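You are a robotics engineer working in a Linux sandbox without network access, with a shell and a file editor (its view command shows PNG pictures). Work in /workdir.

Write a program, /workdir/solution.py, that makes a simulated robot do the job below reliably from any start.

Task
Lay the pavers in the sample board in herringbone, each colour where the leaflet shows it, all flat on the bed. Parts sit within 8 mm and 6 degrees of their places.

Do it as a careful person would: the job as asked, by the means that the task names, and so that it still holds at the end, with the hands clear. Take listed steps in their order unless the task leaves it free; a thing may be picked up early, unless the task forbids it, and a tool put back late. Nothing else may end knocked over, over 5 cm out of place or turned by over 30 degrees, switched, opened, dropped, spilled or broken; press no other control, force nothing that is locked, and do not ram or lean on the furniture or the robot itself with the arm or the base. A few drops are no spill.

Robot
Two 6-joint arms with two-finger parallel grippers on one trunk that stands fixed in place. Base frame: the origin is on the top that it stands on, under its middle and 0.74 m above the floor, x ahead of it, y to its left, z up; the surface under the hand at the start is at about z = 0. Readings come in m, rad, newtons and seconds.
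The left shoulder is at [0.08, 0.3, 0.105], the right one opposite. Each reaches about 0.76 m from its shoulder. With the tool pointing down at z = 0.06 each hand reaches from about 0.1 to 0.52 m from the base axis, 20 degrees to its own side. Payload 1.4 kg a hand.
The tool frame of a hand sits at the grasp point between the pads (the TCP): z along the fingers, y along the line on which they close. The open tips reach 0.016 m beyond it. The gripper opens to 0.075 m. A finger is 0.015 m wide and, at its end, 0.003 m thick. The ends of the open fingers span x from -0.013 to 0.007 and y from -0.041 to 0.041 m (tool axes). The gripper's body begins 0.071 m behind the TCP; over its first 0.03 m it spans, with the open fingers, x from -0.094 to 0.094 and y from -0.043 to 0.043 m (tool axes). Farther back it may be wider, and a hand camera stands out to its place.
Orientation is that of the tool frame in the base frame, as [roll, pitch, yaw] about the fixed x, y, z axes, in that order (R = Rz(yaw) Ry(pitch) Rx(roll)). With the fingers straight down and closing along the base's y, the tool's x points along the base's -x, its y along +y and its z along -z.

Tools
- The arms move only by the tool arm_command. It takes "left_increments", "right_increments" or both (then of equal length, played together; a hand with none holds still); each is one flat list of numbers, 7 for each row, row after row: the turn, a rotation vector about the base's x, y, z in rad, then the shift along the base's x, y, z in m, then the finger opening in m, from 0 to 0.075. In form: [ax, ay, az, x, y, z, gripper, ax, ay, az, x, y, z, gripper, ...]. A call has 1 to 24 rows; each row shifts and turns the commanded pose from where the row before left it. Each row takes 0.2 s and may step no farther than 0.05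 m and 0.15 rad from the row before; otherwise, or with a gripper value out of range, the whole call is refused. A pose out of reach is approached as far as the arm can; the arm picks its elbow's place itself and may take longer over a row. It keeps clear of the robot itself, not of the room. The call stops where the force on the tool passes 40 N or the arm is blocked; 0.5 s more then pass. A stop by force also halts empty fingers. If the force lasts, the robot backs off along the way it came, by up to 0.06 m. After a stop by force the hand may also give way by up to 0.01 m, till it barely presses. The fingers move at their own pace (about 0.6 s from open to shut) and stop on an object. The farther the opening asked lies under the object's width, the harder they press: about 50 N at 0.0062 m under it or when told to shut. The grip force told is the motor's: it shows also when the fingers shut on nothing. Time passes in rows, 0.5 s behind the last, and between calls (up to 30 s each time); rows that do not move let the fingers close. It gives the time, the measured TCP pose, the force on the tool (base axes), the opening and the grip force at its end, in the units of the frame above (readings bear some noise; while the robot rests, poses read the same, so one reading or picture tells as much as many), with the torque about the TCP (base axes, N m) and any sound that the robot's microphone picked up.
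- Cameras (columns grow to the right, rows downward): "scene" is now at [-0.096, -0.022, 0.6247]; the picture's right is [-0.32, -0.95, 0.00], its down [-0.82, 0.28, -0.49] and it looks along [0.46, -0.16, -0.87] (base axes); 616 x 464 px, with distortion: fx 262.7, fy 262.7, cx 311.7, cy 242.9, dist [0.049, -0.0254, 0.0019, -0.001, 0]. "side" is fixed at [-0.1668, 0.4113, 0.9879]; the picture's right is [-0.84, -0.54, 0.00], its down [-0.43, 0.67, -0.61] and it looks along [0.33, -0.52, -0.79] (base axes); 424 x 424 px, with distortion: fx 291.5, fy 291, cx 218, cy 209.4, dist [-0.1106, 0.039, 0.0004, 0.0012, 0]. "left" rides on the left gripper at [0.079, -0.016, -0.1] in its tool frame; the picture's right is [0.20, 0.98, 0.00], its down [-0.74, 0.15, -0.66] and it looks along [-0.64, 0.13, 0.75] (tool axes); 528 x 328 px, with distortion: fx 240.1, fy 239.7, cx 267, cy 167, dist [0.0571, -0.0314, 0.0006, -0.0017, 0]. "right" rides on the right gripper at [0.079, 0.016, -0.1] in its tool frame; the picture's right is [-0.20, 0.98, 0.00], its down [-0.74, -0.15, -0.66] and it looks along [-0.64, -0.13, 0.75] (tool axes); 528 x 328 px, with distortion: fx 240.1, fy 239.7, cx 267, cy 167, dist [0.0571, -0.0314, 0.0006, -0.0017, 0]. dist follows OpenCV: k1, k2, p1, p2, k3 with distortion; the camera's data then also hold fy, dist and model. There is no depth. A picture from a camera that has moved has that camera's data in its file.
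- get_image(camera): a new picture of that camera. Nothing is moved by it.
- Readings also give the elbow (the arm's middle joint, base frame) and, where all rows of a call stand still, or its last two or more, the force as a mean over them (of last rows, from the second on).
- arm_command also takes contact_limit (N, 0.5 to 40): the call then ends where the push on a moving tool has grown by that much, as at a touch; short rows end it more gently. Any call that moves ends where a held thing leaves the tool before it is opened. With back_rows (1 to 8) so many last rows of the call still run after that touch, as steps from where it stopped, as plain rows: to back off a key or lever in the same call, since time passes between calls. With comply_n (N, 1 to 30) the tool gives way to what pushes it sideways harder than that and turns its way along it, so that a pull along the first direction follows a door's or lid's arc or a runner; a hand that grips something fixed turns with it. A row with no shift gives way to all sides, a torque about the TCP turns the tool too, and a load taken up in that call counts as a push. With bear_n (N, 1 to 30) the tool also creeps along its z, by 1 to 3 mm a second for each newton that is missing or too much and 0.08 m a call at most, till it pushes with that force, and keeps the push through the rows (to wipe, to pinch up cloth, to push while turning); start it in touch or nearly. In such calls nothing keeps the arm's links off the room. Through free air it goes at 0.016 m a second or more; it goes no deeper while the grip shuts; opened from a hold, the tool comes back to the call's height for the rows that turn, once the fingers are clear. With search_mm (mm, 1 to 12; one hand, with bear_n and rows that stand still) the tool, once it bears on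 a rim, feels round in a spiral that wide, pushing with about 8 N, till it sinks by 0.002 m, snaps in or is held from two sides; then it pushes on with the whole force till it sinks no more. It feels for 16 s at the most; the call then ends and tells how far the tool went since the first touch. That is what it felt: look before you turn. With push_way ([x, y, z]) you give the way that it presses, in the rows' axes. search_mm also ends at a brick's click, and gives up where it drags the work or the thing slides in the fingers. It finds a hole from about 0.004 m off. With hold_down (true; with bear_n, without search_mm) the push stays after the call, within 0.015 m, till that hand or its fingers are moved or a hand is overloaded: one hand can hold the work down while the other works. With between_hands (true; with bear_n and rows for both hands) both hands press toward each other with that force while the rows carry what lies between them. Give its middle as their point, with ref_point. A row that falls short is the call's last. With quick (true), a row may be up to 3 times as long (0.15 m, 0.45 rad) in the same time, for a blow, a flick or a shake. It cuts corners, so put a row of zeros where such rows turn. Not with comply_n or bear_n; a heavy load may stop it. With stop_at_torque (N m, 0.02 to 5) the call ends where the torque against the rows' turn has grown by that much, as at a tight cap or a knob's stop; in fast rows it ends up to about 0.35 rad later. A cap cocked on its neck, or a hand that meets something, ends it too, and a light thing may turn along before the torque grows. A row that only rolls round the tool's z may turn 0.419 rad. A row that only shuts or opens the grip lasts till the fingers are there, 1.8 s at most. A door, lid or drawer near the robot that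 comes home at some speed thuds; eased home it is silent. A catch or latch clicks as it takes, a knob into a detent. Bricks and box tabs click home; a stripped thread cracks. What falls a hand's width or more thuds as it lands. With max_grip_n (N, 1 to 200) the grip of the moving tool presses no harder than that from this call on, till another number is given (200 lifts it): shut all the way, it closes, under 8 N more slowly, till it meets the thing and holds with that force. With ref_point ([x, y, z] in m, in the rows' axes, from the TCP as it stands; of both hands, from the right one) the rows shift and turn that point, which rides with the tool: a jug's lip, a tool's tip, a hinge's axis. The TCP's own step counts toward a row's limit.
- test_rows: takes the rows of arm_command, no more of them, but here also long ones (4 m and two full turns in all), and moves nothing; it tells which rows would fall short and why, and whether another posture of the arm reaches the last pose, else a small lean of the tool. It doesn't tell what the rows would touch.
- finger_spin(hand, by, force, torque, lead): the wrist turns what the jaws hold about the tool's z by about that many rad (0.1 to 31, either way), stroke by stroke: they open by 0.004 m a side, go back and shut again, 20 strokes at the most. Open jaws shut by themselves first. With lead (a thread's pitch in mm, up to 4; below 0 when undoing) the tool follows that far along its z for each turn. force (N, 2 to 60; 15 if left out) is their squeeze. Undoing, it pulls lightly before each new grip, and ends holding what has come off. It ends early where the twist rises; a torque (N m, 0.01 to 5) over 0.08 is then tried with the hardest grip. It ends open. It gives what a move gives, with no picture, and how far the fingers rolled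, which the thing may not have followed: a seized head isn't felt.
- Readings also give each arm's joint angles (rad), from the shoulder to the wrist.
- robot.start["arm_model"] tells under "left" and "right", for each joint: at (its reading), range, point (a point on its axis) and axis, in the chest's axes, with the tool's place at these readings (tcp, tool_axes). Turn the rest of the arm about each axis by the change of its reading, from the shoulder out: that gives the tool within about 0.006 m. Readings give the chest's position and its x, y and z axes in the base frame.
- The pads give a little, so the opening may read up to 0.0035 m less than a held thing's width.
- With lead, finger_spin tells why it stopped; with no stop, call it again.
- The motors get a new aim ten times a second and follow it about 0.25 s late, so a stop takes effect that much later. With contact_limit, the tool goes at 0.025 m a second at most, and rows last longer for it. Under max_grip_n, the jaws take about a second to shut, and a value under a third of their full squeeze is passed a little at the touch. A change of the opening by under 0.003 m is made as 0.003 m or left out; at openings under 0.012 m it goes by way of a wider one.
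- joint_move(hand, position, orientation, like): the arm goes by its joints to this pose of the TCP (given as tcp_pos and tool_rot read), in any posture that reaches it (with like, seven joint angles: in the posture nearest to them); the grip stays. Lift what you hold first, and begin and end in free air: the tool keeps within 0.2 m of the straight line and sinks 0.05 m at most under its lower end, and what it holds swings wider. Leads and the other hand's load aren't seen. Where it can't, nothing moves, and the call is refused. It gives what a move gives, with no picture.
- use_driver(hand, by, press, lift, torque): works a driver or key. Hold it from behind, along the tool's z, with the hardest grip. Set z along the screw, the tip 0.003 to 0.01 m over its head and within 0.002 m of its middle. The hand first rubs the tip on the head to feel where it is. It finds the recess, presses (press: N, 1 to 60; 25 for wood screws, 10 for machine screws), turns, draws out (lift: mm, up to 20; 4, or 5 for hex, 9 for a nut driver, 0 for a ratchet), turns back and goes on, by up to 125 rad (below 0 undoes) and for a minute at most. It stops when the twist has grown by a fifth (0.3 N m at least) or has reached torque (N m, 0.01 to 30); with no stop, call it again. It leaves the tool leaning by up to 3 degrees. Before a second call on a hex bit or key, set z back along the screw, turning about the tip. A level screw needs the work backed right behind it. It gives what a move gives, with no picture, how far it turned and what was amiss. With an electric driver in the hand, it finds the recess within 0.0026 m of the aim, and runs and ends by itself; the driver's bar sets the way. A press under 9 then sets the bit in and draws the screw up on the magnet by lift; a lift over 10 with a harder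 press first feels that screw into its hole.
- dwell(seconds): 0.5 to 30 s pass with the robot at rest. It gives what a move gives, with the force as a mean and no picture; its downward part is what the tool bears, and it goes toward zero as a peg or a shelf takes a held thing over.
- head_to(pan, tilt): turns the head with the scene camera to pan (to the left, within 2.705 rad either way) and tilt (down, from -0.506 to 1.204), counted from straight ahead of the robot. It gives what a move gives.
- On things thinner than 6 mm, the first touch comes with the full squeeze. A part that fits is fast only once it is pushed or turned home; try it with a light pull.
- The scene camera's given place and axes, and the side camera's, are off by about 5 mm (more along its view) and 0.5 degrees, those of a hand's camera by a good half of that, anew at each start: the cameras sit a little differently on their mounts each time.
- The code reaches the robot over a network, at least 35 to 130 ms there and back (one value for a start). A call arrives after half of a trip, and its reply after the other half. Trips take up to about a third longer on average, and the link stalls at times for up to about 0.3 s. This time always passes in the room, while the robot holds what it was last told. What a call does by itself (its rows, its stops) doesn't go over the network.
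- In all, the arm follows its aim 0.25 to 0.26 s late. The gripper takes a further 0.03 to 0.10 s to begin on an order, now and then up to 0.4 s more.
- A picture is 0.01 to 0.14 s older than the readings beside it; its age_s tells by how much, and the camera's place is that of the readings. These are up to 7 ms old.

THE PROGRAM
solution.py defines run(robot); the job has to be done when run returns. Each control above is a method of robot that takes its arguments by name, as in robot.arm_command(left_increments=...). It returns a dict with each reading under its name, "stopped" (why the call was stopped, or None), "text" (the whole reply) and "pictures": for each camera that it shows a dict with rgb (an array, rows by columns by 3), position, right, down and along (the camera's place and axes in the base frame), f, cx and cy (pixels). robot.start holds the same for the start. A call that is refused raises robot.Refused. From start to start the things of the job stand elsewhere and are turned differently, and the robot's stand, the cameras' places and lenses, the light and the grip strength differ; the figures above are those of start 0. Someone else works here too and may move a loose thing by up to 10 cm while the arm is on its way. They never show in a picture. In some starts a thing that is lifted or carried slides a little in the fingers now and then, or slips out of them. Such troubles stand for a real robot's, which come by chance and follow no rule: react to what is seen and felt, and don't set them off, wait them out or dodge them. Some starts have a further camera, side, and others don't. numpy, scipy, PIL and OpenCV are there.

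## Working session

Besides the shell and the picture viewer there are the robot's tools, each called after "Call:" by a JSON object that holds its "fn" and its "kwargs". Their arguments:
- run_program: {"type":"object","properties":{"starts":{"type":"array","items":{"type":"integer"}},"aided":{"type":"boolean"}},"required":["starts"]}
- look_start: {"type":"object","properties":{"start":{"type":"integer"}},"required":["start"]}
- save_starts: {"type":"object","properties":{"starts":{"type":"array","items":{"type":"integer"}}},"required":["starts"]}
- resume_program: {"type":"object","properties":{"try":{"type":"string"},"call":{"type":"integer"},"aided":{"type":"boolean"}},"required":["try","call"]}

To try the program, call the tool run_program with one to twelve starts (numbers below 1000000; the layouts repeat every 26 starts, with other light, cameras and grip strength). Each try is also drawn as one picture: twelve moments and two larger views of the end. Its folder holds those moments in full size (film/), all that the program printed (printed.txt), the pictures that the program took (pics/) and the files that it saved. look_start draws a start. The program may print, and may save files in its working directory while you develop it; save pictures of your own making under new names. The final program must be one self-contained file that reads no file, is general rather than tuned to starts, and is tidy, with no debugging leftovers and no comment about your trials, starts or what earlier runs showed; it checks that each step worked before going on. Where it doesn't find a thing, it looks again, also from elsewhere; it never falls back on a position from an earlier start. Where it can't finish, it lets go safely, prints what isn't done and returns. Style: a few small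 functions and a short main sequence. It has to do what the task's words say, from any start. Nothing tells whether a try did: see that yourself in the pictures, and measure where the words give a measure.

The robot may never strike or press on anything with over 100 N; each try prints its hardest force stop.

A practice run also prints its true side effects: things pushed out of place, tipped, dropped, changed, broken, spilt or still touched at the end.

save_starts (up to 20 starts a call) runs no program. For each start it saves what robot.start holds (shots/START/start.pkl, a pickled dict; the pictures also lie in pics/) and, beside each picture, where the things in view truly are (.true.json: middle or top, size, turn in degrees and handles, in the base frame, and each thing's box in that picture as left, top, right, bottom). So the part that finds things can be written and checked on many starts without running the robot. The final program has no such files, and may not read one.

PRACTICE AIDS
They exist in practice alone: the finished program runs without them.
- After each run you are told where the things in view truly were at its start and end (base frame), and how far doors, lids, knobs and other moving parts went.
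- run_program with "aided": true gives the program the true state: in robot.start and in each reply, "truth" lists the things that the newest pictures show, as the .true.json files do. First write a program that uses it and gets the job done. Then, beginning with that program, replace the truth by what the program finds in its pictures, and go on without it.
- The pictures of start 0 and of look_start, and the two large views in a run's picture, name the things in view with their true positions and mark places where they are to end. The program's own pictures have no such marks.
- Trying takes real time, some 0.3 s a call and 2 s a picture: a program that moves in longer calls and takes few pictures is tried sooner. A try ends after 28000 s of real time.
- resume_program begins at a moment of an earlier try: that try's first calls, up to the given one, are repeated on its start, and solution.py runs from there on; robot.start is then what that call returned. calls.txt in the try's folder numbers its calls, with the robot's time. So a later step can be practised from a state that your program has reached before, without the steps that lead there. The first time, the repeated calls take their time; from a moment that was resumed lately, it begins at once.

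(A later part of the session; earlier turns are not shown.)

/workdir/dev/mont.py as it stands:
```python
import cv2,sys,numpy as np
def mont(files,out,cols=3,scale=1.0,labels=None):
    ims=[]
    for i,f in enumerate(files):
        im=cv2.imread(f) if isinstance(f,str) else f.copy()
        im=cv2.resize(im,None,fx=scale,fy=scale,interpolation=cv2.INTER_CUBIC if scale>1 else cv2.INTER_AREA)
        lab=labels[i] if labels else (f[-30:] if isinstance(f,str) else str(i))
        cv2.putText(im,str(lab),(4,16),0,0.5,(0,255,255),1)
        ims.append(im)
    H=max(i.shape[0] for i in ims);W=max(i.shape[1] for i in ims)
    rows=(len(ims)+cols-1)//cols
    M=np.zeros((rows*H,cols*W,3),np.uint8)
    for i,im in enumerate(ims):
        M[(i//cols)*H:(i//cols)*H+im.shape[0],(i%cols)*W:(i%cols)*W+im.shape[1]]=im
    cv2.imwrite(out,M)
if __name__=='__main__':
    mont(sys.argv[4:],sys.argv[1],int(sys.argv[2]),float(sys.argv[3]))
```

View /workdir/runs/030_start322/film.png

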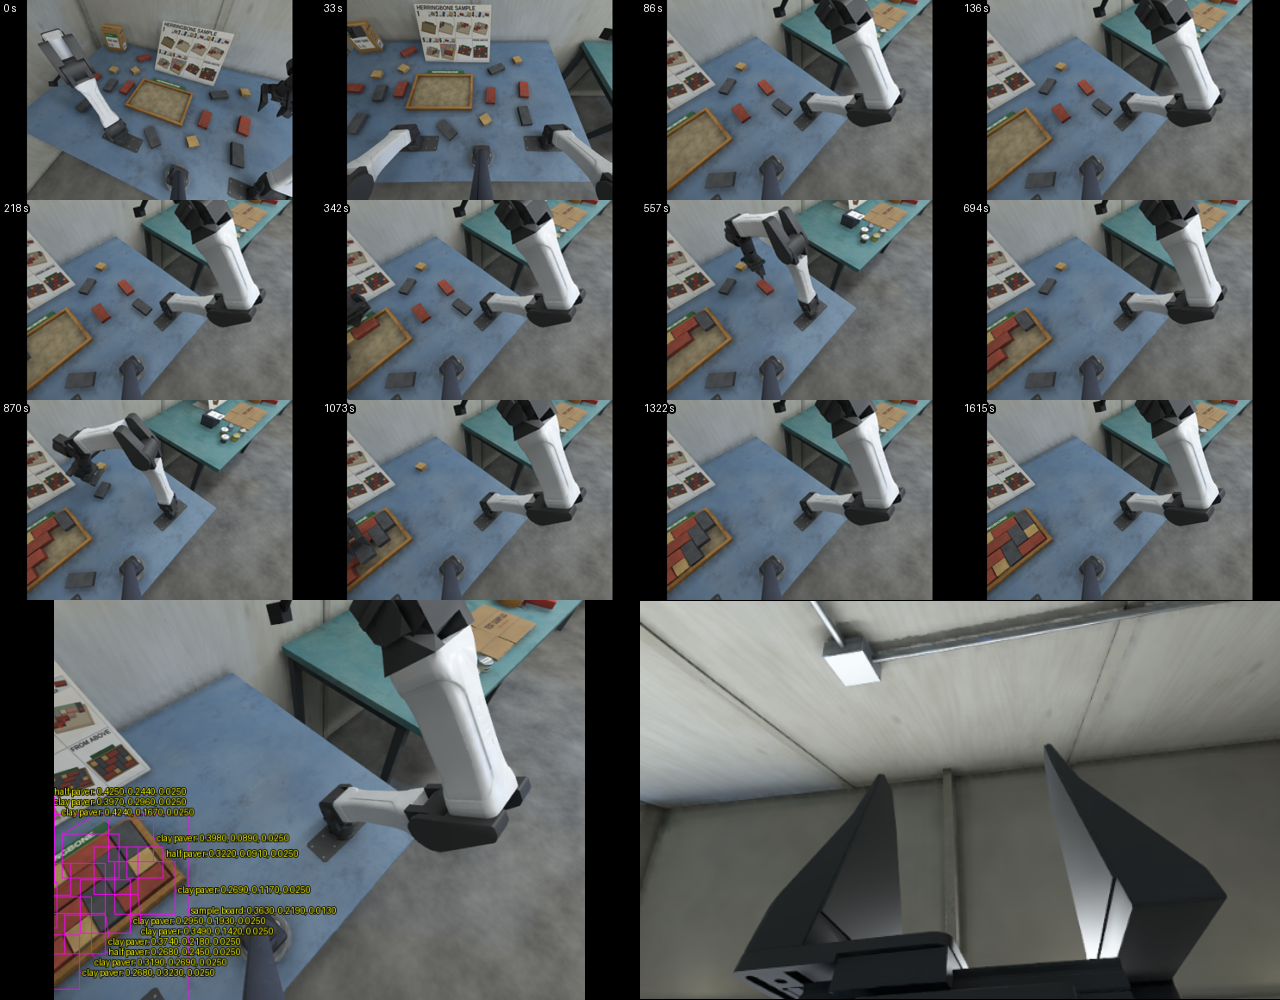

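```bash
cd /workdir; awk '$1>=60 && $1<=230' runs/030_start315/trace.txt | grep -v "align held" | cut -c1-200 | head -120
```

```text
  60   86.4   go True tip [506.2 -49.8  38.0] err [  2.6   0.7   2.7] F [0.1, 0.9, 1.2]
  61   86.4   align cam [  0.4  -0.4  -0.4  -0.1  -0.0   0.0] 0.82 0.74 sd [  0.5   0.1   0.5   0.1   0.3   0.1]
  61   86.4   feel [503.6 -50.5  33.0] at [505.8 -49.6  36.1] [0.1, 0.9, 1.2]
  63   89.4 tamp True -0.9 [0.1, 0.9, 1.2] true(0.503,-0.043,0.025,-3,tilt 0)
  63   89.4 laid True 1.6,-4.4,-1.4 miss 5.4
  63   89.4 ==== FILL 2 ('dark', 0, 1.5, -0.5, 1.3)
  66   96.7   test []
  67   96.7   test []
  67   96.7 pick left dark(0.262,0.370,0.013,-15) lean 0.30 q [  8.8  15.5 114.7  65.6   6.9 -23.2]
  71  104.4   align cam [ -9.4   2.9   2.3  -0.4  -3.5  -0.8] 0.90 sd [  8.0   8.3   2.0   1.5   0.8   2.1]
  73  107.5   go True tip [261.3 368.5  35.0] err [ -1.4  -1.3   0.2] F [0.1, -0.1, 0.5]
  74  107.5   align cam [  0.2  -0.8   0.1  -0.1  -0.1   0.2] 0.92 sd [  1.0   1.1   0.5   1.0   0.5   1.0]
  75  109.3   go True tip [263.1 369.9  14.1] err [  0.4   0.1  -0.7] F [1.3, -0.4, 0.8]
  76  109.3   align cam [  0.2  -1.2  -0.4  -0.6  -0.3  -0.1] 0.92 sd [  0.8   0.8   0.4   0.7   0.4   0.8]
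  80  114.3 picked hold [  0.5  -0.2   2.4   0.5  16.9  -0.1] tips [  2.2  -3.1  -0.8] bias [ -0.0  -1.1  -0.6  -2.0  -0.5   0.2] [ -2.8  -0.9  -5.8]
  84  122.5   align cam [  4.2   1.4  -1.5   2.0  -0.5  -0.6] 0.86 0.56 sd [  1.9   0.4   0.9   0.2   0.7   0.2]
  84  122.5   go False tip [515.0  21.7  88.1] err [  8.5  -7.7  20.3] F None
  84  122.5 !! lower: lost 0.0496
  84  122.5 !! insert False
  87  125.4   align cam [ -5.7   4.1   5.0  -0.9   0.5   0.3] 0.78 0.68 sd [  1.5   0.3   0.9   0.2   0.6   0.3]
  87  125.4   go False tip [524.3  18.1  86.4] err [ 17.7 -11.5  20.3] F None
  87  125.4 !! lower: lost 0.0496
  87  125.4 !! insert False
  90  128.1   align cam [ -0.9   1.5   1.4  -0.3   0.1  -0.2] 0.81 0.60 sd [  1.3   0.3   0.8   0.2   0.5   0.2]
  90  128.1   go False tip [529.0  17.6  95.7] err [ 22.5 -12.7  25.5] F None
  90  128.1 !! lower: lost 0.0496
  90  128.1 !! insert False
  92  130.6 !! lay failed
 100  144.7   go True tip [100.8 508.9  35.9] err [  0.3  -0.9   1.0] F [0.4, 0.3, -1.9]
 101  146.3   go True tip [100.8 510.9  19.9] err [  0.3   1.2   0.0] F [0.7, 0.4, -1.0]
 106  151.7   align cam [ -0.2   2.6   2.9   0.3  -0.6   0.1] 0.92 sd [  2.6   2.8   1.1   0.9   0.7   1.0]
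 106  151.7 relay
 129  183.0 !! survey 13 + 1
 129  183.0 board(0.378,0.026,0.000,178) buff(0.525,-0.432,0.013,60) red(0.345,-0.262,0.013,106) dark(0.593,-0.342,0.013,1) red(0.271,0.253,0.013,164) dark(0.351,-0.470,0.013,46) buff(0.082,0.111,0.01
 130  183.0   test []
 131  183.0   test []
 131  183.0 pick left dark(0.103,0.508,0.013,-179) lean 0.60 q [111.9   3.8 136.4  57.7 -30.9  64.2]
 135  203.6   align cam [  0.7   4.5   0.6  -0.3   0.0  -0.2] 0.13 sd [  4.7   5.3   3.3   1.1   1.0   1.2]
 135  203.6 !! pick failed
 139  207.0   align cam [  0.0   0.0   0.0  -0.0  -0.0  -0.0] 0.00 0.00 sd [  8.4   8.7   8.5   1.6   1.3   1.7]
 140  207.0 fallen 0.85 dark(0.179,0.556,0.013,179) tilt 0 true(0.174,0.551,0.013,0,tilt 0) 0
 140  207.0 !! recover True
 141  207.0   test []
 142  207.0   test []
 142  207.0 pick left dark(0.179,0.556,0.013,179) lean 0.60 q [ 91.7   7.3 131.9  46.3 -33.6  86.6]
 146  215.2   align cam [ -1.8   1.4   3.4  -1.1  -0.8  -1.0] 0.77 sd [  5.9   7.1   3.9   1.3   1.1   1.6]
 148  218.2   go True tip [178.3 552.8  39.1] err [  0.6  -1.5   1.1] F [0.1, -0.4, 1.3]
 149  218.2   align cam [  1.1   1.0   0.6   0.0  -0.5   0.5] 0.80 sd [  1.0   1.2   0.7   0.9   0.8   1.0]
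 150  219.9   go True tip [177.0 554.9  16.2] err [ -0.7   0.5  -1.8] F [1.0, 0.8, 1.2]
 151  219.9   align cam [ -0.1   0.4  -0.3  -0.0   0.9  -0.2] 0.86 sd [  0.7   0.9   0.5   0.7   0.6   0.7]
 155  225.0 picked hold [  0.7  -0.1   6.0  -0.7  32.9   0.3] tips [  2.2  -3.1  -0.8] bias [  0.2   0.0  -1.0  -1.4  -0.4   0.4] [ -7.4  -1.4  -8.8]
 159  234.1   align cam [  5.2   3.2  -0.9   0.8  -0.6  -0.3] 0.87 0.61 sd [  1.0   0.4   0.7   0.2   0.4   0.1]
 160  237.5   go True tip [511.4  29.6  78.0] err [  5.0  -2.0   7.7] F [-1.0, -0.1, -1.8]
 161  237.5   align cam [  0.9   0.4   0.2   0.1  -0.1   0.0] 0.82 0.53 sd [  0.9   0.4   0.8   0.2   0.4   0.1]
 161  237.5 lower 52 err [ -4.8   2.7  59.8   0.1   1.0   0.3] miss 5.1 aim [-128.0  -8.1] lag [7, 9, -13, -18, -54, -13]
 162  240.0   go True tip [506.6  30.2  66.3] err [  0.1  -1.3   0.6] F [-1.5, 0.0, -2.0]
 163  240.0   align cam [  0.0   0.1   0.1   0.0  -0.2  -0.0] 0.83 0.60 sd [  0.8   0.4   0.8   0.2   0.3   0.1]
 163  240.0 lower 47 err [  0.1   1.3  47.6  -0.4  -1.1  -0.1] miss 1.3 aim [-128.0  -8.1] lag [8, 10, -15, 6, -49, -15]
 164  241.9   go True tip [506.5  32.8  60.0] err [  0.0   1.2   0.4] F [-2.2, 0.4, -2.2]
 165  241.9   align cam [  0.1   0.2   0.2   0.1  -0.0  -0.0] 0.83 0.56 sd [  0.8   0.3   0.7   0.2   0.3   0.1]
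 165  241.9 lower 41 err [  0.3  -1.1  41.3  -0.7  -1.8  -0.2] miss 1.4 aim [-128.0  -8.1] lag [6, 7, -10, -5, -49, -9]
 166  243.2   go True tip [505.3  31.8  57.6] err [ -1.1   0.3  -2.0] F [-3.1, 0.1, -2.6]
 167  243.2   align cam [ -0.2   0.2  -0.0   0.0  -0.1   0.0] 0.84 0.61 sd [  0.8   0.3   0.7   0.2   0.3   0.1]
 167  243.2 lower 41 err [  1.6  -0.5  38.9  -0.5  -2.4  -0.2] miss 2.4 aim [-128.0  -8.0] lag [6, 7, -19, -5, -53, -10]
 168  244.7   go True tip [505.2  32.1  57.5] err [ -1.3   0.6  -1.5] F [-3.2, 0.3, -3.0]
 169  244.7   align cam [  0.1   0.1   0.0   0.0  -0.0  -0.0] 0.82 0.61 sd [  0.7   0.3   0.7   0.2   0.3   0.1]
 169  244.7 lower 40 err [  1.7  -0.5  39.0  -0.5  -2.4  -0.2] miss 2.4 aim [-128.0  -8.0] lag [6, 9, -29, -5, -53, -10]
 170  246.2   go True tip [506.0  31.7  57.9] err [ -0.5   0.2  -1.1] F [-4.3, -0.1, -3.1]
 171  246.2   align cam [  0.1   0.2  -0.1   0.0  -0.0  -0.0] 0.84 0.56 sd [  0.7   0.3   0.6   0.2   0.3   0.1]
 171  246.2 lower 40 err [  0.9  -0.3  39.5  -0.5  -2.2  -0.2] miss 1.6 aim [-128.0  -8.0] lag [5, 9, -35, -5, -52, -9]
 172  247.7   go True tip [510.3  30.5  61.5] err [  3.8  -1.0   2.0] F [-4.8, 0.4, -3.4]
 173  247.7   align cam [ -0.0   0.2   0.1   0.0   0.0   0.0] 0.83 0.56 sd [  0.7   0.3   0.7   0.2   0.3   0.1]
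 173  247.7 lower 41 err [ -3.5   0.9  42.9  -0.2  -1.4  -0.2] miss 3.4 aim [-128.0  -8.0] lag [5, 0, -13, -9, -52, -9]
 174  249.2   go True tip [507.7  30.9  60.8] err [  1.2  -0.5   1.2] F [-4.2, 0.6, -3.8]
 175  249.2   align cam [  0.1  -0.2  -0.2   0.0  -0.0   0.0] 0.83 0.61 sd [  0.7   0.3   0.6   0.2   0.2   0.1]
 175  249.2 lower 41 err [ -1.3   0.4  42.4  -0.5  -2.0  -0.2] miss 1.0 aim [-128.0  -8.0] lag [6, 3, -15, -1, -53, -10]
 176  251.1   go True tip [506.8  30.3  53.7] err [  0.4   1.1  -0.0] F [-4.7, 1.1, -3.9]
 177  251.1   align cam [ -0.2   0.1  -0.1  -0.0  -0.0  -0.0] 0.83 0.61 sd [  0.6   0.3   0.6   0.2   0.2   0.1]
 177  251.1 lower 35 err [  0.0  -1.4  35.2  -0.3  -3.2  -0.3] miss 1.6 aim [-128.0  -5.8] lag [6, 4, -16, -6, -58, -9]
 178  252.8   go True tip [506.8  29.5  48.3] err [  0.4   0.3   0.8] F [-5.1, 0.8, -2.3]
 179  252.8   align cam [ -0.1  -0.2   0.1   0.1  -0.0  -0.0] 0.82 0.61 sd [  0.6   0.3   0.7   0.2   0.2   0.1]
 179  252.8 lower 29 err [ -0.1  -0.3  29.6  -0.2  -3.9  -0.4] miss 1.1 aim [-128.0  -5.8] lag [6, 3, -14, -13, -59, -8]
 180  254.7   go True tip [511.1  27.7  42.4] err [  2.5  -1.4   0.4] F [-6.2, 1.4, -2.7]
 181  254.7   align cam [ -0.2   0.7   0.3  -0.1  -0.0  -0.0] 0.83 0.83 sd [  0.6   0.3   0.6   0.2   0.3   0.1]
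 181  254.7 lower 23 err [ -1.4   1.4  23.5   0.4  -3.5  -0.6] miss 1.8 aim [-130.2  -5.7] lag [5, -3, -9, -32, -49, -5]
 182  256.2   go True tip [510.3  27.7  41.9] err [  1.7  -1.5   1.7] F [-5.6, 1.8, -2.9]
 183  256.2   align cam [  0.2  -0.0   0.2  -0.0   0.0  -0.0] 0.82 0.85 sd [  0.6   0.2   0.6   0.2   0.3   0.1]
 183  256.2 lower 22 err [ -1.4   1.8  23.3   0.3  -3.6  -0.7] miss 2.2 aim [-130.2  -5.7] lag [5, -4, -3, -37, -20, -3]
 184  257.7   go True tip [510.1  27.5  41.6] err [  1.5  -1.6   1.6] F [-4.8, -0.3, -3.0]
 185  257.7   align cam [  0.2  -0.2   0.1   0.0  -0.0   0.0] 0.81 0.83 sd [  0.6   0.2   0.6   0.2   0.3   0.1]
 185  257.7 lower 22 err [ -1.4   1.7  23.1   0.2  -3.6  -0.6] miss 2.1 aim [-130.2  -5.7] lag [5, -3, -4, -12, -9, 10]
 190  264.0   align cam [  0.4  -3.1  -0.2   0.2  -0.3  -0.1] 0.69 0.60 0.82 sd [  0.5   0.3   0.5   0.1   0.1   0.1]
 190  264.0 laid False 2.0,-5.1,-1.3 miss 7.5
 190  264.0 !! not seated
 194  267.4   align cam [  1.2   1.7   0.1   0.0  -0.1   0.2] 0.73 0.61 sd [  0.5   0.3   0.6   0.1   0.1   0.1]
 195  267.4 fallen 0.88 dark(0.507,0.029,0.025,89) tilt 0 true(0.506,0.035,0.025,-90,tilt 0) 0
 196  267.4   align cam [ -0.1   0.0   0.3  -0.0  -0.0  -0.0] 0.73 0.60 0.88 sd [  0.3   0.2   0.4   0.1   0.1   0.0]
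 196  267.4 laid False 2.1,-4.9,-1.0 miss 7.7
 196  267.4 !! not seated
 196  267.4 !! nudge
 201  277.1   align cam [  0.1   0.1  -1.6   0.3  -0.1  -0.3] 0.80 0.00 sd [  2.1   0.9   2.4   0.5   0.7   0.3]
 203  281.3   go True tip [509.2  94.6  47.3] err [ -1.1   0.2   0.3] F [0.1, -0.6, 1.9]
 204  281.3   align cam [  1.3   0.2  -1.1   0.1  -0.0  -0.0] 0.80 0.00 sd [  1.4   0.6   1.6   0.5   0.7   0.3]
 204  281.3   feel [510.4  94.4  45.0] at [508.7  93.7  46.6] [0.1, -0.6, 1.9]
 205  283.4   go True tip [510.4  95.2  32.5] err [  0.1   0.8   0.5] F [-0.9, -0.2, 0.3]
 206  283.4   align cam [  0.2   0.3  -0.8   0.0   0.1   0.1] 0.80 0.00 sd [  1.1   0.5   1.2   0.4   0.6   0.3]
 206  283.4   feel [510.4  94.4  30.0] at [510.0  95.2  31.2] [-0.9, -0.2, 0.3]
 207  284.7   go True tip [508.9  95.3  27.8] err [ -1.5   0.9  -4.3] F [-1.1, -1.2, -0.2]
 208  284.7   align cam [  0.3   0.1   0.3  -0.0  -0.0  -0.1] 0.80 0.00 sd [  0.9   0.4   1.0   0.4   0.6   0.3]
 208  284.7   feel [510.4  94.4  30.0] at [508.8  95.0  25.5] [-1.1, -1.2, -0.2]
 209  286.7   go True tip [510.1  84.5  29.4] err [  0.1   3.4  -2.7] F [-1.6, 1.7, 0.4]
 210  286.7   align cam [ -1.5  -0.7  -1.3  -0.2  -0.3  -0.1] 0.77 0.00 sd [  0.9   0.4   1.0   0.4   0.6   0.3]
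 210  286.7   feel [510.0  81.1  30.0] at [510.6  86.3  28.0] [-1.6, 1.7, 0.4]
 211  288.2   go True tip [510.8  85.0  28.8] err [  0.8   3.9  -3.4] F [-0.6, 1.7, 0.2]
 212  288.2   align cam [ -0.3  -0.2  -0.0   0.1   0.0  -0.0] 0.78 0.00 sd [  0.8   0.4   1.0   0.3   0.6   0.2]
 212  288.2   feel [510.0  81.1  30.0] at [511.1  85.2  26.6] [-0.6, 1.7, 0.2]
 216  292.6   align cam [  1.7   0.3   1.2   0.0   0.3   0.2] 0.77 0.00 sd [  1.4   0.6   1.6   0.4   0.6   0.3]
 217  292.6 fallen 0.86 dark(0.507,0.025,0.025,88) tilt 0 true(0.506,0.032,0.025,-92,tilt 0) 0
 218  292.6   align cam [ -0.1  -0.0   0.2  -0.0  -0.1  -0.0] 0.91 0.00 0.87 sd [  1.0   0.4   0.6   0.3   0.5   0.2]
 221  301.8   go True tip [507.0  28.8  44.0] err [ -0.4   4.2   5.7] F [-3.0, 3.9, 3.7]
```

```bash
cd /workdir; awk '$1>=105 && $1<=165' runs/030_start321/trace.txt | grep -v "align held" | cut -c1-200 | head -70
```

```text
 105  149.5   align cam [ -0.3   0.1  -0.3   0.0  -0.0   0.0] 0.92 0.50 sd [  0.8   0.4   0.8   0.1   0.2   0.1]
 105  149.5 lower 41 err [  1.8   1.3  41.5  -1.7   2.5  -0.2] miss 1.4 aim [-128.0  -6.5] lag [2, 20, -30, 29, -21, 9]
 106  151.0   go True tip [306.4 -31.2  59.6] err [  1.8  -2.0   0.4] F [-1.1, 2.0, -2.8]
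 107  151.0   align cam [ -0.2  -0.0  -0.1  -0.0  -0.0  -0.0] 0.92 0.51 sd [  0.8   0.4   0.8   0.1   0.2   0.1]
 107  151.0 lower 41 err [  1.8   1.7  41.4  -1.7   2.5  -0.2] miss 1.5 aim [-128.0  -6.7] lag [1, 20, -29, 28, -20, 9]
 108  153.2   go True tip [307.1 -29.9  54.0] err [  0.5  -0.7   2.9] F [-1.6, 1.1, -2.1]
 109  153.2   align cam [  0.5  -0.2   0.6  -0.0   0.1   0.0] 0.91 0.53 sd [  0.8   0.3   0.7   0.1   0.2   0.1]
 109  153.2 lower 33 err [  0.5  -0.4  35.2  -2.3   3.4  -0.1] miss 1.0 aim [-128.0  -4.7] lag [0, 23, -27, 22, -4, 7]
 110  155.1   go True tip [305.7 -29.3  45.0] err [ -0.6  -0.1  -2.2] F [-3.9, 3.5, -4.3]
 111  155.1   align cam [  0.2   0.1   0.1  -0.0   0.0  -0.0] 0.91 0.56 sd [  0.8   0.3   0.7   0.1   0.2   0.1]
 111  155.1 lower 29 err [ -0.5  -1.2  26.7  -3.1   4.5  -0.0] miss 2.1 aim [-128.0  -5.0] lag [0, 17, -33, 21, -4, 7]
 113  159.2   go True tip [305.6 -29.0  40.8] err [ -0.1   0.2   0.4] F [2.8, -2.9, -2.0]
 114  159.2   align cam [  0.6   0.7   0.4  -0.3   0.2  -0.1] 0.91 0.44 sd [  1.1   0.4   0.8   0.1   0.3   0.1]
 114  159.2 lower 22 err [ -1.1  -0.8  22.1  -0.7   1.5  -0.2] miss 1.5 aim [-128.0  -5.6] lag [-1, -42, 4, -3, -1, -5]
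 115  161.2   go True tip [304.3 -30.3  38.3] err [ -1.1  -1.1  -0.8] F [3.6, -2.6, -1.7]
 116  161.2   align cam [ -0.3   0.7  -0.6  -0.1   0.1  -0.1] 0.91 0.48 sd [  0.9   0.4   0.7   0.1   0.2   0.1]
 116  161.2 lower 21 err [  0.3  -0.9  20.6  -0.2   0.4  -0.1] miss 1.0 aim [-128.0  -5.9] lag [1, -43, 3, -1, -17, -8]
 117  162.9   go True tip [304.3 -26.7  38.4] err [ -0.4   0.3  -0.1] F [3.2, -3.6, -1.7]
 118  162.9   align cam [  0.5  -0.5   0.2  -0.0   0.2   0.0] 0.91 0.38 sd [  0.9   0.3   0.7   0.1   0.2   0.1]
 118  162.9 lower 20 err [  0.1  -0.9  20.0  -0.1   0.3  -0.1] miss 1.0 aim [-130.2  -6.5] lag [-2, -41, -2, 1, 5, -4]
 123  168.6   align cam [  0.9  -0.4   0.7   0.2  -0.6   0.3] 0.92 0.59 0.90 sd [  0.7   0.3   0.4   0.1   0.2   0.1]
 123  168.6 laid False -0.0,-6.8,-0.6 miss 9.8
 123  168.6 !! not seated
 127  172.4   align cam [ -0.1   0.1   0.1   0.1  -0.1  -0.1] 0.78 0.56 sd [  0.7   0.4   0.8   0.1   0.2   0.1]
 128  172.4 fallen 0.91 dark(0.304,-0.026,0.025,2) tilt 0 true(0.300,-0.027,0.025,2,tilt 0) 0
 129  172.4   align cam [ -0.0  -0.0  -0.0   0.0  -0.1   0.0] 0.91 0.90 0.90 sd [  0.5   0.2   0.4   0.1   0.2   0.1]
 129  172.4 laid False 0.0,-3.1,-1.0 miss 10.5
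 129  172.4 !! not seated
 129  172.4 !! nudge
 134  181.4   align cam [ -1.6  -1.4  -2.9  -0.4   1.0  -0.8] 0.85 0.00 sd [  0.2   0.6   1.0   0.2   0.2   0.1]
 136  185.7   go True tip [244.2 -29.2  47.5] err [ -0.7   0.8   1.0] F [-0.3, 0.2, 1.0]
 137  185.7   align cam [  2.8  -1.2  -1.0  -0.1   0.2   0.3] 0.87 0.00 sd [  0.2   0.5   0.7   0.2   0.2   0.1]
 137  185.7   feel [245.0 -30.0  45.0] at [241.5 -30.6  47.1] [-0.3, 0.2, 1.0]
 138  187.9   go True tip [242.5 -32.5  32.5] err [ -2.4  -2.5   1.0] F [-1.2, 0.6, 2.0]
 139  187.9   align cam [  0.4   0.2  -0.6  -0.0   0.1   0.0] 0.88 0.00 sd [  0.2   0.4   0.6   0.2   0.1   0.1]
 139  187.9   feel [245.0 -30.0  30.0] at [242.1 -32.4  31.6] [-1.2, 0.6, 2.0]
 140  189.6   go True tip [243.0 -31.8  32.8] err [ -2.0  -1.8   1.3] F [-0.2, -1.4, 5.3]
 141  189.6   align cam [  0.7  -0.4  -0.1   0.0   0.1  -0.0] 0.87 0.00 sd [  0.2   0.4   0.6   0.2   0.1   0.1]
 141  189.6   feel [245.0 -30.0  30.0] at [242.3 -32.3  31.4] [-0.2, -1.4, 5.3]
 142  191.9   go True tip [247.6 -31.1  33.7] err [-13.6  -1.8   2.1] F [-3.7, -2.1, 4.2]
 143  191.9   align cam [  0.6  -0.0   0.1  -0.1   0.1   0.0] 0.88 0.00 sd [  0.2   0.4   0.6   0.2   0.1   0.1]
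 143  191.9   feel [261.1 -29.3  30.0] at [247.0 -31.1  32.0] [-3.7, -2.1, 4.2]
 144  193.9   go True tip [253.7 -30.6  33.8] err [ -7.4  -1.4   2.3] F [-4.6, -3.1, 6.6]
 145  193.9   align cam [  0.2   0.4   0.3  -0.0   0.0   0.1] 0.88 0.00 sd [  0.2   0.4   0.6   0.2   0.1   0.1]
 145  193.9   feel [261.1 -29.3  30.0] at [253.5 -30.3  31.9] [-4.6, -3.1, 6.6]
 149  199.4   align cam [ -4.5   1.2   1.8   0.2  -0.4  -0.4] 0.83 0.26 sd [  0.2   0.4   0.7   0.1   0.2   0.1]
 150  199.4 fallen 0.67 dark(0.313,-0.025,0.029,3) tilt 19 true(0.312,-0.026,0.025,2,tilt 0) 0
 150  199.4 fallen 0.67 dark(0.313,-0.025,0.029,3) tilt 19 true(0.312,-0.026,0.025,2,tilt 0) 0
 150  199.4 fallen 0.20 dark(0.302,-0.031,0.053,-8) tilt 92 true(0.312,-0.026,0.025,2,tilt 0) 0
 150  199.4 fallen 0.16 dark(0.300,-0.031,0.054,172) tilt 90 true(0.312,-0.026,0.025,2,tilt 0) 0
 150  199.4 fallen 0.42 dark(0.309,-0.025,0.037,2) tilt 8 true(0.312,-0.026,0.025,2,tilt 0) 0
 152  215.0   go True tip [218.5 -33.5  83.4] err [ -0.6  -0.6   0.0] F [2.5, -2.6, 1.3]
 153  215.0   align cam [  1.0  -0.8  -1.7  -0.1   0.3  -0.1] 0.84 0.28 sd [  0.3   0.5   0.8   0.1   0.2   0.1]
 154  215.0 fallen 0.88 dark(0.318,-0.027,0.025,3) tilt 0 true(0.312,-0.026,0.025,2,tilt 0) 0
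 155  215.0   align cam [  0.3  -0.3  -0.6  -0.1   0.1  -0.1] 0.89 0.80 0.86 sd [  0.2   0.4   0.6   0.1   0.1   0.1]
 159  228.0   go True tip [310.8 -27.3  41.4] err [ -7.6  -0.6   5.8] F [-3.6, 2.9, 0.7]
 160  228.0   align cam [  0.8  -0.4   0.5   0.3   0.3   0.1] 0.91 0.52 0.89 sd [  0.7   0.2   0.4   0.2   0.2   0.2]
 160  228.0   feel [318.4 -26.7  33.0] at [309.8 -27.8  38.4] [-3.6, 2.9, 0.7]
 162  231.4 tamp True 1.4 [-3.6, 2.9, 0.7] true(0.312,-0.026,0.025,2,tilt 0)
 162  231.4 laid True 0.9,-2.8,-0.8 | 0.0,5.2,-0.2 miss 3.9
 162  231.4 !! recover True
 162  231.4 ==== FILL 3 ('dark', 1, 0.5, -1.7, 0.3)
 165  238.3   test []
```

```bash
cd /workdir; cat dev/h0.py dev/p3.py; head -c 1500 dev/lib.py; ls shots | wc -l
```

```text
exec(open('dev/lib.py').read())
import re,os
class Stub:
    def __init__(s,st): s.start=st
def mkworld(run,nlaid=0):
    d='runs/'+run;n=int(run.split('start')[1])
    w=World(Stub(start(n)));T=open(d+'/trace.txt').read().split('\n')
    for k,*v in re.findall(r'(\w+)\(([-.\d]+),([-.\d]+),([-.\d]+),([-.\d]+)\)',T[1]):
        x,y,z,a=map(float,v);P=pose(x,y,z,yaw=np.radians(a))
        if k=='board': w.board=new_board(P)
        else: w.loose.append(new_paver(k,flat(P,0)))
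    w.laid=[new_paver(s[0],w.board.place@slot_of(s)) for s in PATTERN[:nlaid]]
    w.clear=cv2.imread(sorted(glob.glob(d+'/clear*.png'))[0],0)[::-1,::-1]>0;w.blocked=np.float32(ndimage.distance_transform_edt(~w.clear)*CELL)
    return w
exec(open('dev/h0.py').read())
L=pickle.load(open('runs/028_start102/log.pkl','rb'))
from collections import Counter
print(Counter((a[:5],b.split(';')[0].split(': ')[1]) for n,k,o in L[36:160] if n=='test_rows' for a,b in o.items() if 'short' in a))
start=lambda n:L[0][2]
w=mkworld('028_start102',0)
p=[p for p in w.loose if abs(p.place[0,3])<.02][0]
np.set_printoptions(formatter={'float':lambda v:'%6.1f'%v})
for x,y in ((-.095,-.154),(-.082,-.156)):
 p.place=pose(x,y,THICK/2,yaw=np.radians(155))
 for arm in w.arms:
  for t,T in enumerate(turns('red',p.place)):
    for off in (-.028,0,.028):
        tools=T@pose(x=off)@GRASPS
        print(arm.side,t,'%5.0f'%(off*1e3),'room',body_room(arm,tools,arm.joints_for(tools))*1e3,'cost',strain(w,arm,tools),np.degrees(arm.joints_for(tools[0])))
print(L[0][2]['arm_model']['right']['range'])
import sys,pickle,glob,time;sys.path.insert(0,'/workdir/dev')
for _f in sorted(glob.glob('/workdir/src/[a-y]_*.py')): exec(compile(open(_f).read(),_f,'exec'))
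from mont import mont
from truth import truth,start
np.set_printoptions(precision=1,suppress=True,linewidth=200,formatter={'float':lambda v:'%5.1f'%v})
def overlay(view,scene,things=None,scale=2,mask=False):
    im=view.rgb.astype(np.uint8)[...,::-1].copy()
    if mask: im[view.usable==0]=im[view.usable==0]//2+np.uint8([60,0,0])
    im=cv2.resize(im,None,fx=scale,fy=scale,interpolation=cv2.INTER_CUBIC)
    if scene:
      for p in visible_edges(view,scene,things or scene)[2]: cv2.circle(im,tuple(np.round(((p+.5)*scale-.5)*4).astype(int)),4,(0,255,0),-1,cv2.LINE_AA,2)
    return im
def true_board(T):
    t=[t for t in T if t['name']=='sample board'][0];return pose(*t['centre'][:2],yaw=np.radians(t['yaw']))@pose(y=-.0165)
40
```

```bash
cd /workdir; cat src/b_vision.py
```

```text
# ---------------------------------------------------------------- things and pictures

# Lightness and two hues (see tones), each less that of the table.
TONES = {"table": (0, 0, 0), "sand": (0.02, 0.41, 0.79), "wood": (-0.04, 0.66, 1.27),
         "green": (-0.2, -0.49, 0.45), "red": (-0.13, 1.19, 1.12), "dark": (-0.13, 0.24, 0.31),
         "buff": (0.06, 0.51, 1.09), "white": (0.28, 0.24, 0.35)}
CORNERS = np.array([[x, y, z] for x in (-1, 1) for y in (-1, 1) for z in (-1, 1)], float)
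EDGES = [(i, j) for i in range(8) for j in range(i) if i ^ j in (1, 2, 4)]
SIDE_SHADE, JOINT_SHADE = 0.16, np.array([-0.24, 0.07, 0.09])


def tones(rgb):
    """Colours as lightness and two hues; light and colour cast only add a constant to them."""
    return np.log(rgb + 8) @ np.float32([[0.133, 1.5, 0.75], [0.133, -1.5, 0.75], [0.133, 0, -1.5]])


def sample(image, pixels):
    flat = pixels.reshape(-1, pixels.shape[-2], 2).astype(np.float32)
    found = cv2.remap(image, flat, None, cv2.INTER_LINEAR)
    return found.reshape(pixels.shape[:-1] + image.shape[2:])


class Thing:
    """A rigid thing made of boxes, each with its middle, half size, colour and side shade."""

    def __init__(self, kind, place, half, boxes):
        self.kind, self.place, self.half, self.boxes = kind, place, np.array(half), boxes
        points, ways = [], []
        for middle, size, _, _ in boxes:
            for a, b in (middle + CORNERS * size)[EDGES,]:
                count = max(int(norm(b - a) / 0.003), 1)
                points += list(a + np.outer(np.arange(count) + 0.5, b - a) / count)
                ways += [(b - a) / count] * count
        self.points, self.ways = np.array(points), np.array(ways)
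        self.doubt = planar(0, 0)

    def corners(self):
        return apply(self.place, CORNERS * self.half)


def new_paver(kind, place):
    half = np.array([LENGTH[kind], WIDTH, THICK]) / 2
    body = ([0, 0, -CHAMFER / 2], half - [0, 0, CHAMFER / 2], kind, SIDE_SHADE)
    crown = ([0, 0, half[2] - CHAMFER / 2], [*half[:2] - CHAMFER, CHAMFER / 2], kind, 0)
    return Thing(kind, place, half, [body, crown])


def new_board(place):
    """The board, with its origin on the table under its middle and y toward its label."""
    (a, b), z = INNER, RIM_TOP / 2
    boxes = [([0, s * (b + RIM / 2), z], [a + RIM, RIM / 2, z], "wood", SIDE_SHADE) for s in (1, -1)]
    boxes += [([s * (a + RIM / 2), 0, z], [RIM / 2, b, z], "wood", SIDE_SHADE) for s in (1, -1)]
    boxes += [([0, 0, BED / 2], [a, b, BED / 2], "sand", 0),
              ([0, b + RIM + 0.0163, 0.0113], [0.11, 0.0163, 0.0113], "green", 0)]
    return Thing("board", place, [a + RIM, b + RIM, RIM_TOP], boxes)


def gap(things, points, axes=2):
    """The least distance from each point to the things, from above or in space; below 0 inside one."""
    return np.min([(abs(apply(inv(thing.place), points) - middle) - size)[..., :axes].max(-1)
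                   for thing in things for middle, size, _, _ in thing.boxes], 0)


def ground(things, points):
    """The height of what lies under each point."""
    return np.max([(thing.place[2, 3] + middle[2] + size[2])
                   * (abs(apply(inv(thing.place), points) - middle) < size)[:, :2].all(1)
                   for thing in things for middle, size, _, _ in thing.boxes], 0)


class View:
    """A picture freed of distortion. Its camera sits at mount on a holder that is at place."""

    def __init__(self, picture):
        self.focal = np.array([picture["f"], picture.get("fy", picture["f"])])
        self.centre = np.array([picture["cx"], picture["cy"]])
        lens = np.vstack([np.c_[np.diag(self.focal), self.centre], [0, 0, 1]])
        size = picture["rgb"].shape[1::-1]
        dist = np.array(picture.get("dist", np.zeros(5)), float)
        source, _ = cv2.initUndistortRectifyMap(lens, dist, None, lens, size, cv2.CV_32FC2)
        self.rgb = cv2.remap(np.float32(picture["rgb"]), source, None, cv2.INTER_CUBIC).clip(0, 255)
        self.usable = np.uint8(((source > 1) & (source < np.subtract(size, 2))).all(2))
        axes = Rotation.from_matrix(np.c_[picture["right"], picture["down"], picture["along"]])
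        self.place, self.mount = twist([*picture["position"], *axes.as_rotvec()]), np.eye(4)

    def camera(self):
        return self.place @ self.mount

    def project(self, points):
        local = apply(inv(self.camera()), points)
        return local[..., :2] / np.maximum(local[..., 2:], 0.003) * self.focal + self.centre

    def paint(self, image, points, value):
        """Fill the outline of a convex body in an image of this view's size."""
        cv2.fillConvexPoly(image, cv2.convexHull(np.int32(self.project(points).round())), value)

    def render(self, scene, pixels):
        """The depth and the tones that the scene would show at these pixels."""
        camera = self.camera()
        rays = np.c_[(pixels - self.centre) / self.focal, np.ones(len(pixels))] @ camera[:3, :3].T
        depth = camera[2, 3] / np.maximum(-rays[:, 2], 1e-3)
        tone, faces = np.zeros_like(rays), np.zeros_like(rays)
        for thing in scene:
            slow, eye = 1 / (rays @ thing.place[:3, :3] + 1e-12), apply(inv(thing.place), camera[:3, 3])
            for middle, size, colour, shade in thing.boxes:
                mid, span = (middle - eye) * slow, size * abs(slow)
                enter = (mid - span).max(1)
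                hit = (enter > 0) & (enter < depth) & (enter < (mid + span).min(1))
                face = (np.eye(3)[(mid - span)[hit].argmax(1)] * -np.sign(slow[hit])) @ thing.place[:3, :3].T
                depth[hit], faces[hit] = enter[hit], face * (shade > 0)
                upward = face[:, 2] if shade else thing.place[2, 2]
                tone[hit] = TONES[colour] - np.outer(1 - abs(upward), [SIDE_SHADE, 0, 0])
        in_joint = faces.any(1) & (gap(scene, camera[:3, 3] + rays * depth[:, None] + 0.007 * faces, 3) < 0)
        tone[in_joint] = 0.7 * tone[in_joint] + JOINT_SHADE
        return depth, tone


# ---------------------------------------------------------------- fitting models to edges

def visible_edges(view, scene, things):
    """Points on the things' visible edges: place, owner, pixel, normal, step in tone and trust.
    Shadows shift creases, so these are trusted less than outlines."""
    points = np.vstack([apply(t.place, t.points) for t in things])
    ways = np.vstack([t.ways @ t.place[:3, :3].T for t in things])
    owner = np.repeat(range(len(things)), [len(t.points) for t in things])
    pixels, depth = view.project(points), apply(inv(view.camera()), points)[:, 2]
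    along = view.project(points + ways) - pixels
    length = norm(along, axis=1) + 1e-9
    inside = sample(cv2.erode(view.usable, np.ones((7, 7)), borderValue=0), pixels) > 0
    keep = inside & (depth > 0.03) & (np.diff(np.cumsum(length) // 5, prepend=0) > 0)
    normals = along[:, ::-1] * [1, -1] / length[:, None]
    points, owner, pixels, depth, normals = (a[keep] for a in (points, owner, pixels, depth, normals))
    seen, tone = view.render(scene, np.vstack([pixels, pixels + normals, pixels - normals]))
    beyond, steps = seen.reshape(3, -1) - depth, np.subtract(*np.split(tone, 3)[1:])
    sharp = np.array([t.kind != "board" for t in things])[owner]  # the rim's shading is too soft
    keep = (beyond[0] > -0.0007) & (norm(steps[:, 1:], axis=1) + sharp * abs(steps[:, 0]) > 0.06)
    trust = np.where(beyond.max(0) > 0.025 * depth, 1, 0.3)
    return [a[keep] for a in (points, owner, pixels, normals, steps, trust)]


def edge_scores(view, pixels, normals, steps, reach):
    """Along each normal: how like the expected step the picture is, and where its edges peak."""
    offsets = np.arange(-reach - 2, reach + 2.1, 0.5)
    lines = pixels[:, None] + offsets[:, None] * normals[:, None]
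    along = normals[:, None, ::-1] * [-1, 1]
    rgb = np.mean([sample(view.rgb, lines + k * along) for k in (-2, -1, 0, 1, 2)], 0)
    usable, tone = sample(view.usable, lines), tones(rgb)
    found, size = tone[:, 8:] - tone[:, :-8], norm(steps, axis=1)[:, None]
    agree = np.maximum(np.einsum("ntc,nc->nt", found, steps) / size, 0)
    score = np.minimum(agree / (0.6 * size), 1) * (agree / (norm(found, axis=2) + 1e-6)) ** 2
    slope = norm(rgb[:, 5:-1] - rgb[:, 1:-5], axis=2)
    a, b, c = slope[:, :-2], slope[:, 1:-1], slope[:, 2:]
    peak = (b >= a) & (b > c)
    where = offsets[4:-4] + 0.25 * peak * (a - c) / np.minimum(a - 2 * b + c, -1e-6)
    return score * usable[:, 8:] * usable[:, :-8] * peak, where


def coarse_step(effect, score, reach):
    """Search at random for the step, in units of the doubt, that brings most points onto edges."""
    basis, gain, ways = np.linalg.svd(effect, full_matrices=False)
    basis, ways, gain = (basis * gain)[:, :6], ways[:6], gain[:6] / np.sqrt(len(effect)) + 1e-9
    random = np.random.default_rng(0)
    trials = random.normal(size=(4000, 6)) * 1.3
    for blur in np.geomspace(reach / 6, 1, 6):
        spread = ndimage.maximum_filter1d(score, int(4 * blur) | 1, mode="constant")
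        spread = np.pad(ndimage.gaussian_filter1d(spread, blur), ((0, 0), (1, 1)))
        index = (2 * (trials @ basis.T + reach) + 1.5).astype(int).clip(0, spread.shape[1] - 1)
        value = spread[np.arange(len(spread)), index].mean(1) - 0.003 * (trials ** 2).sum(1)
        best = trials[np.argsort(-value)[:60]]
        trials = np.vstack([best, best.repeat(25, 0)
                            + random.normal(size=(1500, 6)) * np.minimum(0.5, 0.5 * blur / gain)])
    return best[0] @ ways


def fine_step(effect, score, where, trust, done):
    """Robust least squares on the edges nearby. Gives the step, its covariance and each point's support."""
    step = np.zeros_like(done)
    for width in np.geomspace(2, 0.7, 6):
        weight = score * np.exp(-0.5 * ((where - (effect @ step)[:, None]) / width) ** 2)
        weight /= weight.sum(1, keepdims=True) + 0.08
        support, scaled = weight.sum(1), effect.T * trust / (1.5 * width) ** 2
        covariance = inv(scaled * support @ effect + np.eye(len(done)))
        step = covariance @ (scaled @ (weight * where).sum(1) - done)
    return step, covariance, support


def align(view, scene, doubt, reaches=(40, 12, 4, 4)):
    """Move the things in doubt, and the view if it is there too, till their edges meet the picture's,
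    and narrow their doubts. Gives for each thing the share of its edges that the picture bears out."""
    things = [mover for mover in doubt if mover is not view]
    first, spread = [mover.place for mover in doubt], block_diag(*doubt.values())
    done = np.zeros(len(spread))
    for reach in reaches:
        points, owner, pixels, normals, steps, trust = visible_edges(view, scene, things)
        if len(points) < 10:
            return dict.fromkeys(things, 0)
        pull = np.stack([((view.project(points + 1e-4 * axis) - pixels) * normals).sum(1) / 1e-4
                         for axis in np.eye(3)], 1)
        effect = []
        for mover in doubt:
            local = pull @ mover.place[:3, :3]
            sign = -1 if mover is view else (owner == things.index(mover))[:, None]
            effect.append(sign * np.c_[local, np.cross(apply(inv(mover.place), points), local)])
        effect = np.hstack(effect) @ spread
        score, where = edge_scores(view, pixels, normals, steps, reach)
        if reach > 5:
            step = coarse_step(effect, score, reach)
        else:
            step, covariance, support = fine_step(effect, score, where, trust, done)
        done += step
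        for mover, place, change in zip(doubt, first, (spread @ done).reshape(-1, 6)):
            mover.place = place @ twist(change)
    for k, mover in enumerate(doubt):
        doubt[mover] = doubt[mover] @ np.linalg.cholesky(covariance[6 * k:6 * k + 6, 6 * k:6 * k + 6])
    return {t: support[owner == k].sum() / max((owner == k).sum(), 10) for k, t in enumerate(things)}


# ---------------------------------------------------------------- finding things on the table

CELL = 0.004
GRID = np.stack(np.meshgrid(np.arange(-0.2, 0.85, CELL), np.arange(-0.95, 0.95, CELL), [0],
                            indexing="ij"), -1)[:, :, 0]


def colour_masks(view):
    """A mask for each colour, judged against the table, which is the bluest large area."""
    tone = tones(cv2.GaussianBlur(view.rgb, (0, 0), 0.7))
    usable = tone[view.usable > 0]
    table = np.median(usable[usable[:, 2] < np.quantile(usable[:, 2], 0.25)], 0)
    misfit = [norm((tone - table - known) * [0.75, 1, 1], axis=2) for known in TONES.values()]
    nearest = np.argmin(misfit, 0)
    return {name: np.float32(nearest == k) * view.usable for k, name in enumerate(TONES)}


def from_above(view, mask, height):
    return sample(mask, view.project(GRID + [0, 0, height]))


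def band(half, yaw, inner, outer):
    """A filter that averages over what lies between two margins around a turned rectangle."""
    count = int((norm(half[:2]) + 0.03) / CELL)
    grid = np.moveaxis(np.mgrid[-count:count + 1, -count:count + 1], 0, -1) * CELL
    beyond = (abs(grid @ pose(yaw=yaw)[:2, :2]) - half[:2]).max(2)
    inside = np.float32((beyond > inner) & (beyond <= outer))
    return inside / inside.sum()


def matches(half, layers, least):
    """Poses (x, y, yaw) of a rectangle where the weighted bands of the layers sum up best."""
    yaws = np.arange(0, np.pi, np.pi / 24)
    scores = np.array([sum(cv2.filter2D(layer, -1, sum(w * band(half, yaw, a, b) for a, b, w in bands))
                           for layer, bands in layers) for yaw in yaws])
    best, found = scores.max(0), []
    while best.max() > least and len(found) < 8:
        cell = np.unravel_index(best.argmax(), best.shape)
        found.append(pose(*GRID[cell], yaw=yaws[scores[:, cell[0], cell[1]].argmax()]))
        best[norm(GRID - GRID[cell], axis=2) < 1.6 * half[1]] = 0
    return found


def find_board(view, masks):
    """The board in this view, and how well it fits."""
    tan = from_above(view, masks["wood"] + masks["buff"] + masks["sand"], RIM_TOP)
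    filled = tan + from_above(view, masks["red"] + masks["dark"], RIM_TOP)
    layers = [(tan, [(-RIM, 0, 0.7), (0.015, 0.03, -0.7)]), (filled, [(-1, 0, 0.3)])]
    for place in matches(INNER + RIM, layers, 0.55)[:1]:
        label = np.mgrid[-0.11:0.11:0.004, 0.12:0.16:0.004, 0.016:0.017].reshape(3, -1).T
        turns = [place, place @ pose(yaw=np.pi)]
        green = [sample(masks["green"], view.project(apply(turn, label))).mean() for turn in turns]
        board = new_board(turns[np.argmax(green)])
        fit = align(view, [board], {board: planar(0.01, 0.05) + spatial(0.002, 0.005)}, (12, 4, 4))[board]
        if np.ptp(green) > 0.03:
            board.place = pose(*board.place[:2, 3], yaw=yaw_of(board.place))
            return board, fit
    return None, 0


def find_pavers(view, masks, known, doubt):
    """The pavers that lie flat on the table beside the known things, each with how well it fits."""
    table = np.maximum(*(from_above(view, masks["table"], z) for z in (0, THICK)))
    found = []
    for kind in LENGTH:
        mask = masks[kind] + (masks["wood"] + masks["sand"] if kind == "buff" else 0)
        foot = np.minimum(*(from_above(view, mask, z) for z in (0.002, THICK - CHAMFER)))
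        layers = [(foot, [(-1, -0.002, 0.8), (0.004, 0.012, -0.6)]), (table, [(0.004, 0.016, 0.2)])]
        for place in matches(np.array([LENGTH[kind], WIDTH]) / 2, layers, 0.55):
            paver = new_paver(kind, flat(place, 0))
            beside = view.project(apply(paver.place, CORNERS * (paver.half + [-0.02, 0.014, 0])))
            if gap(known, place[:3, 3]) > 0.01 and sample(view.usable, beside).all():
                found.append(paver)
    return {paver: align(view, known + found, {paver: doubt}, (4, 4))[paver] for paver in found}
```

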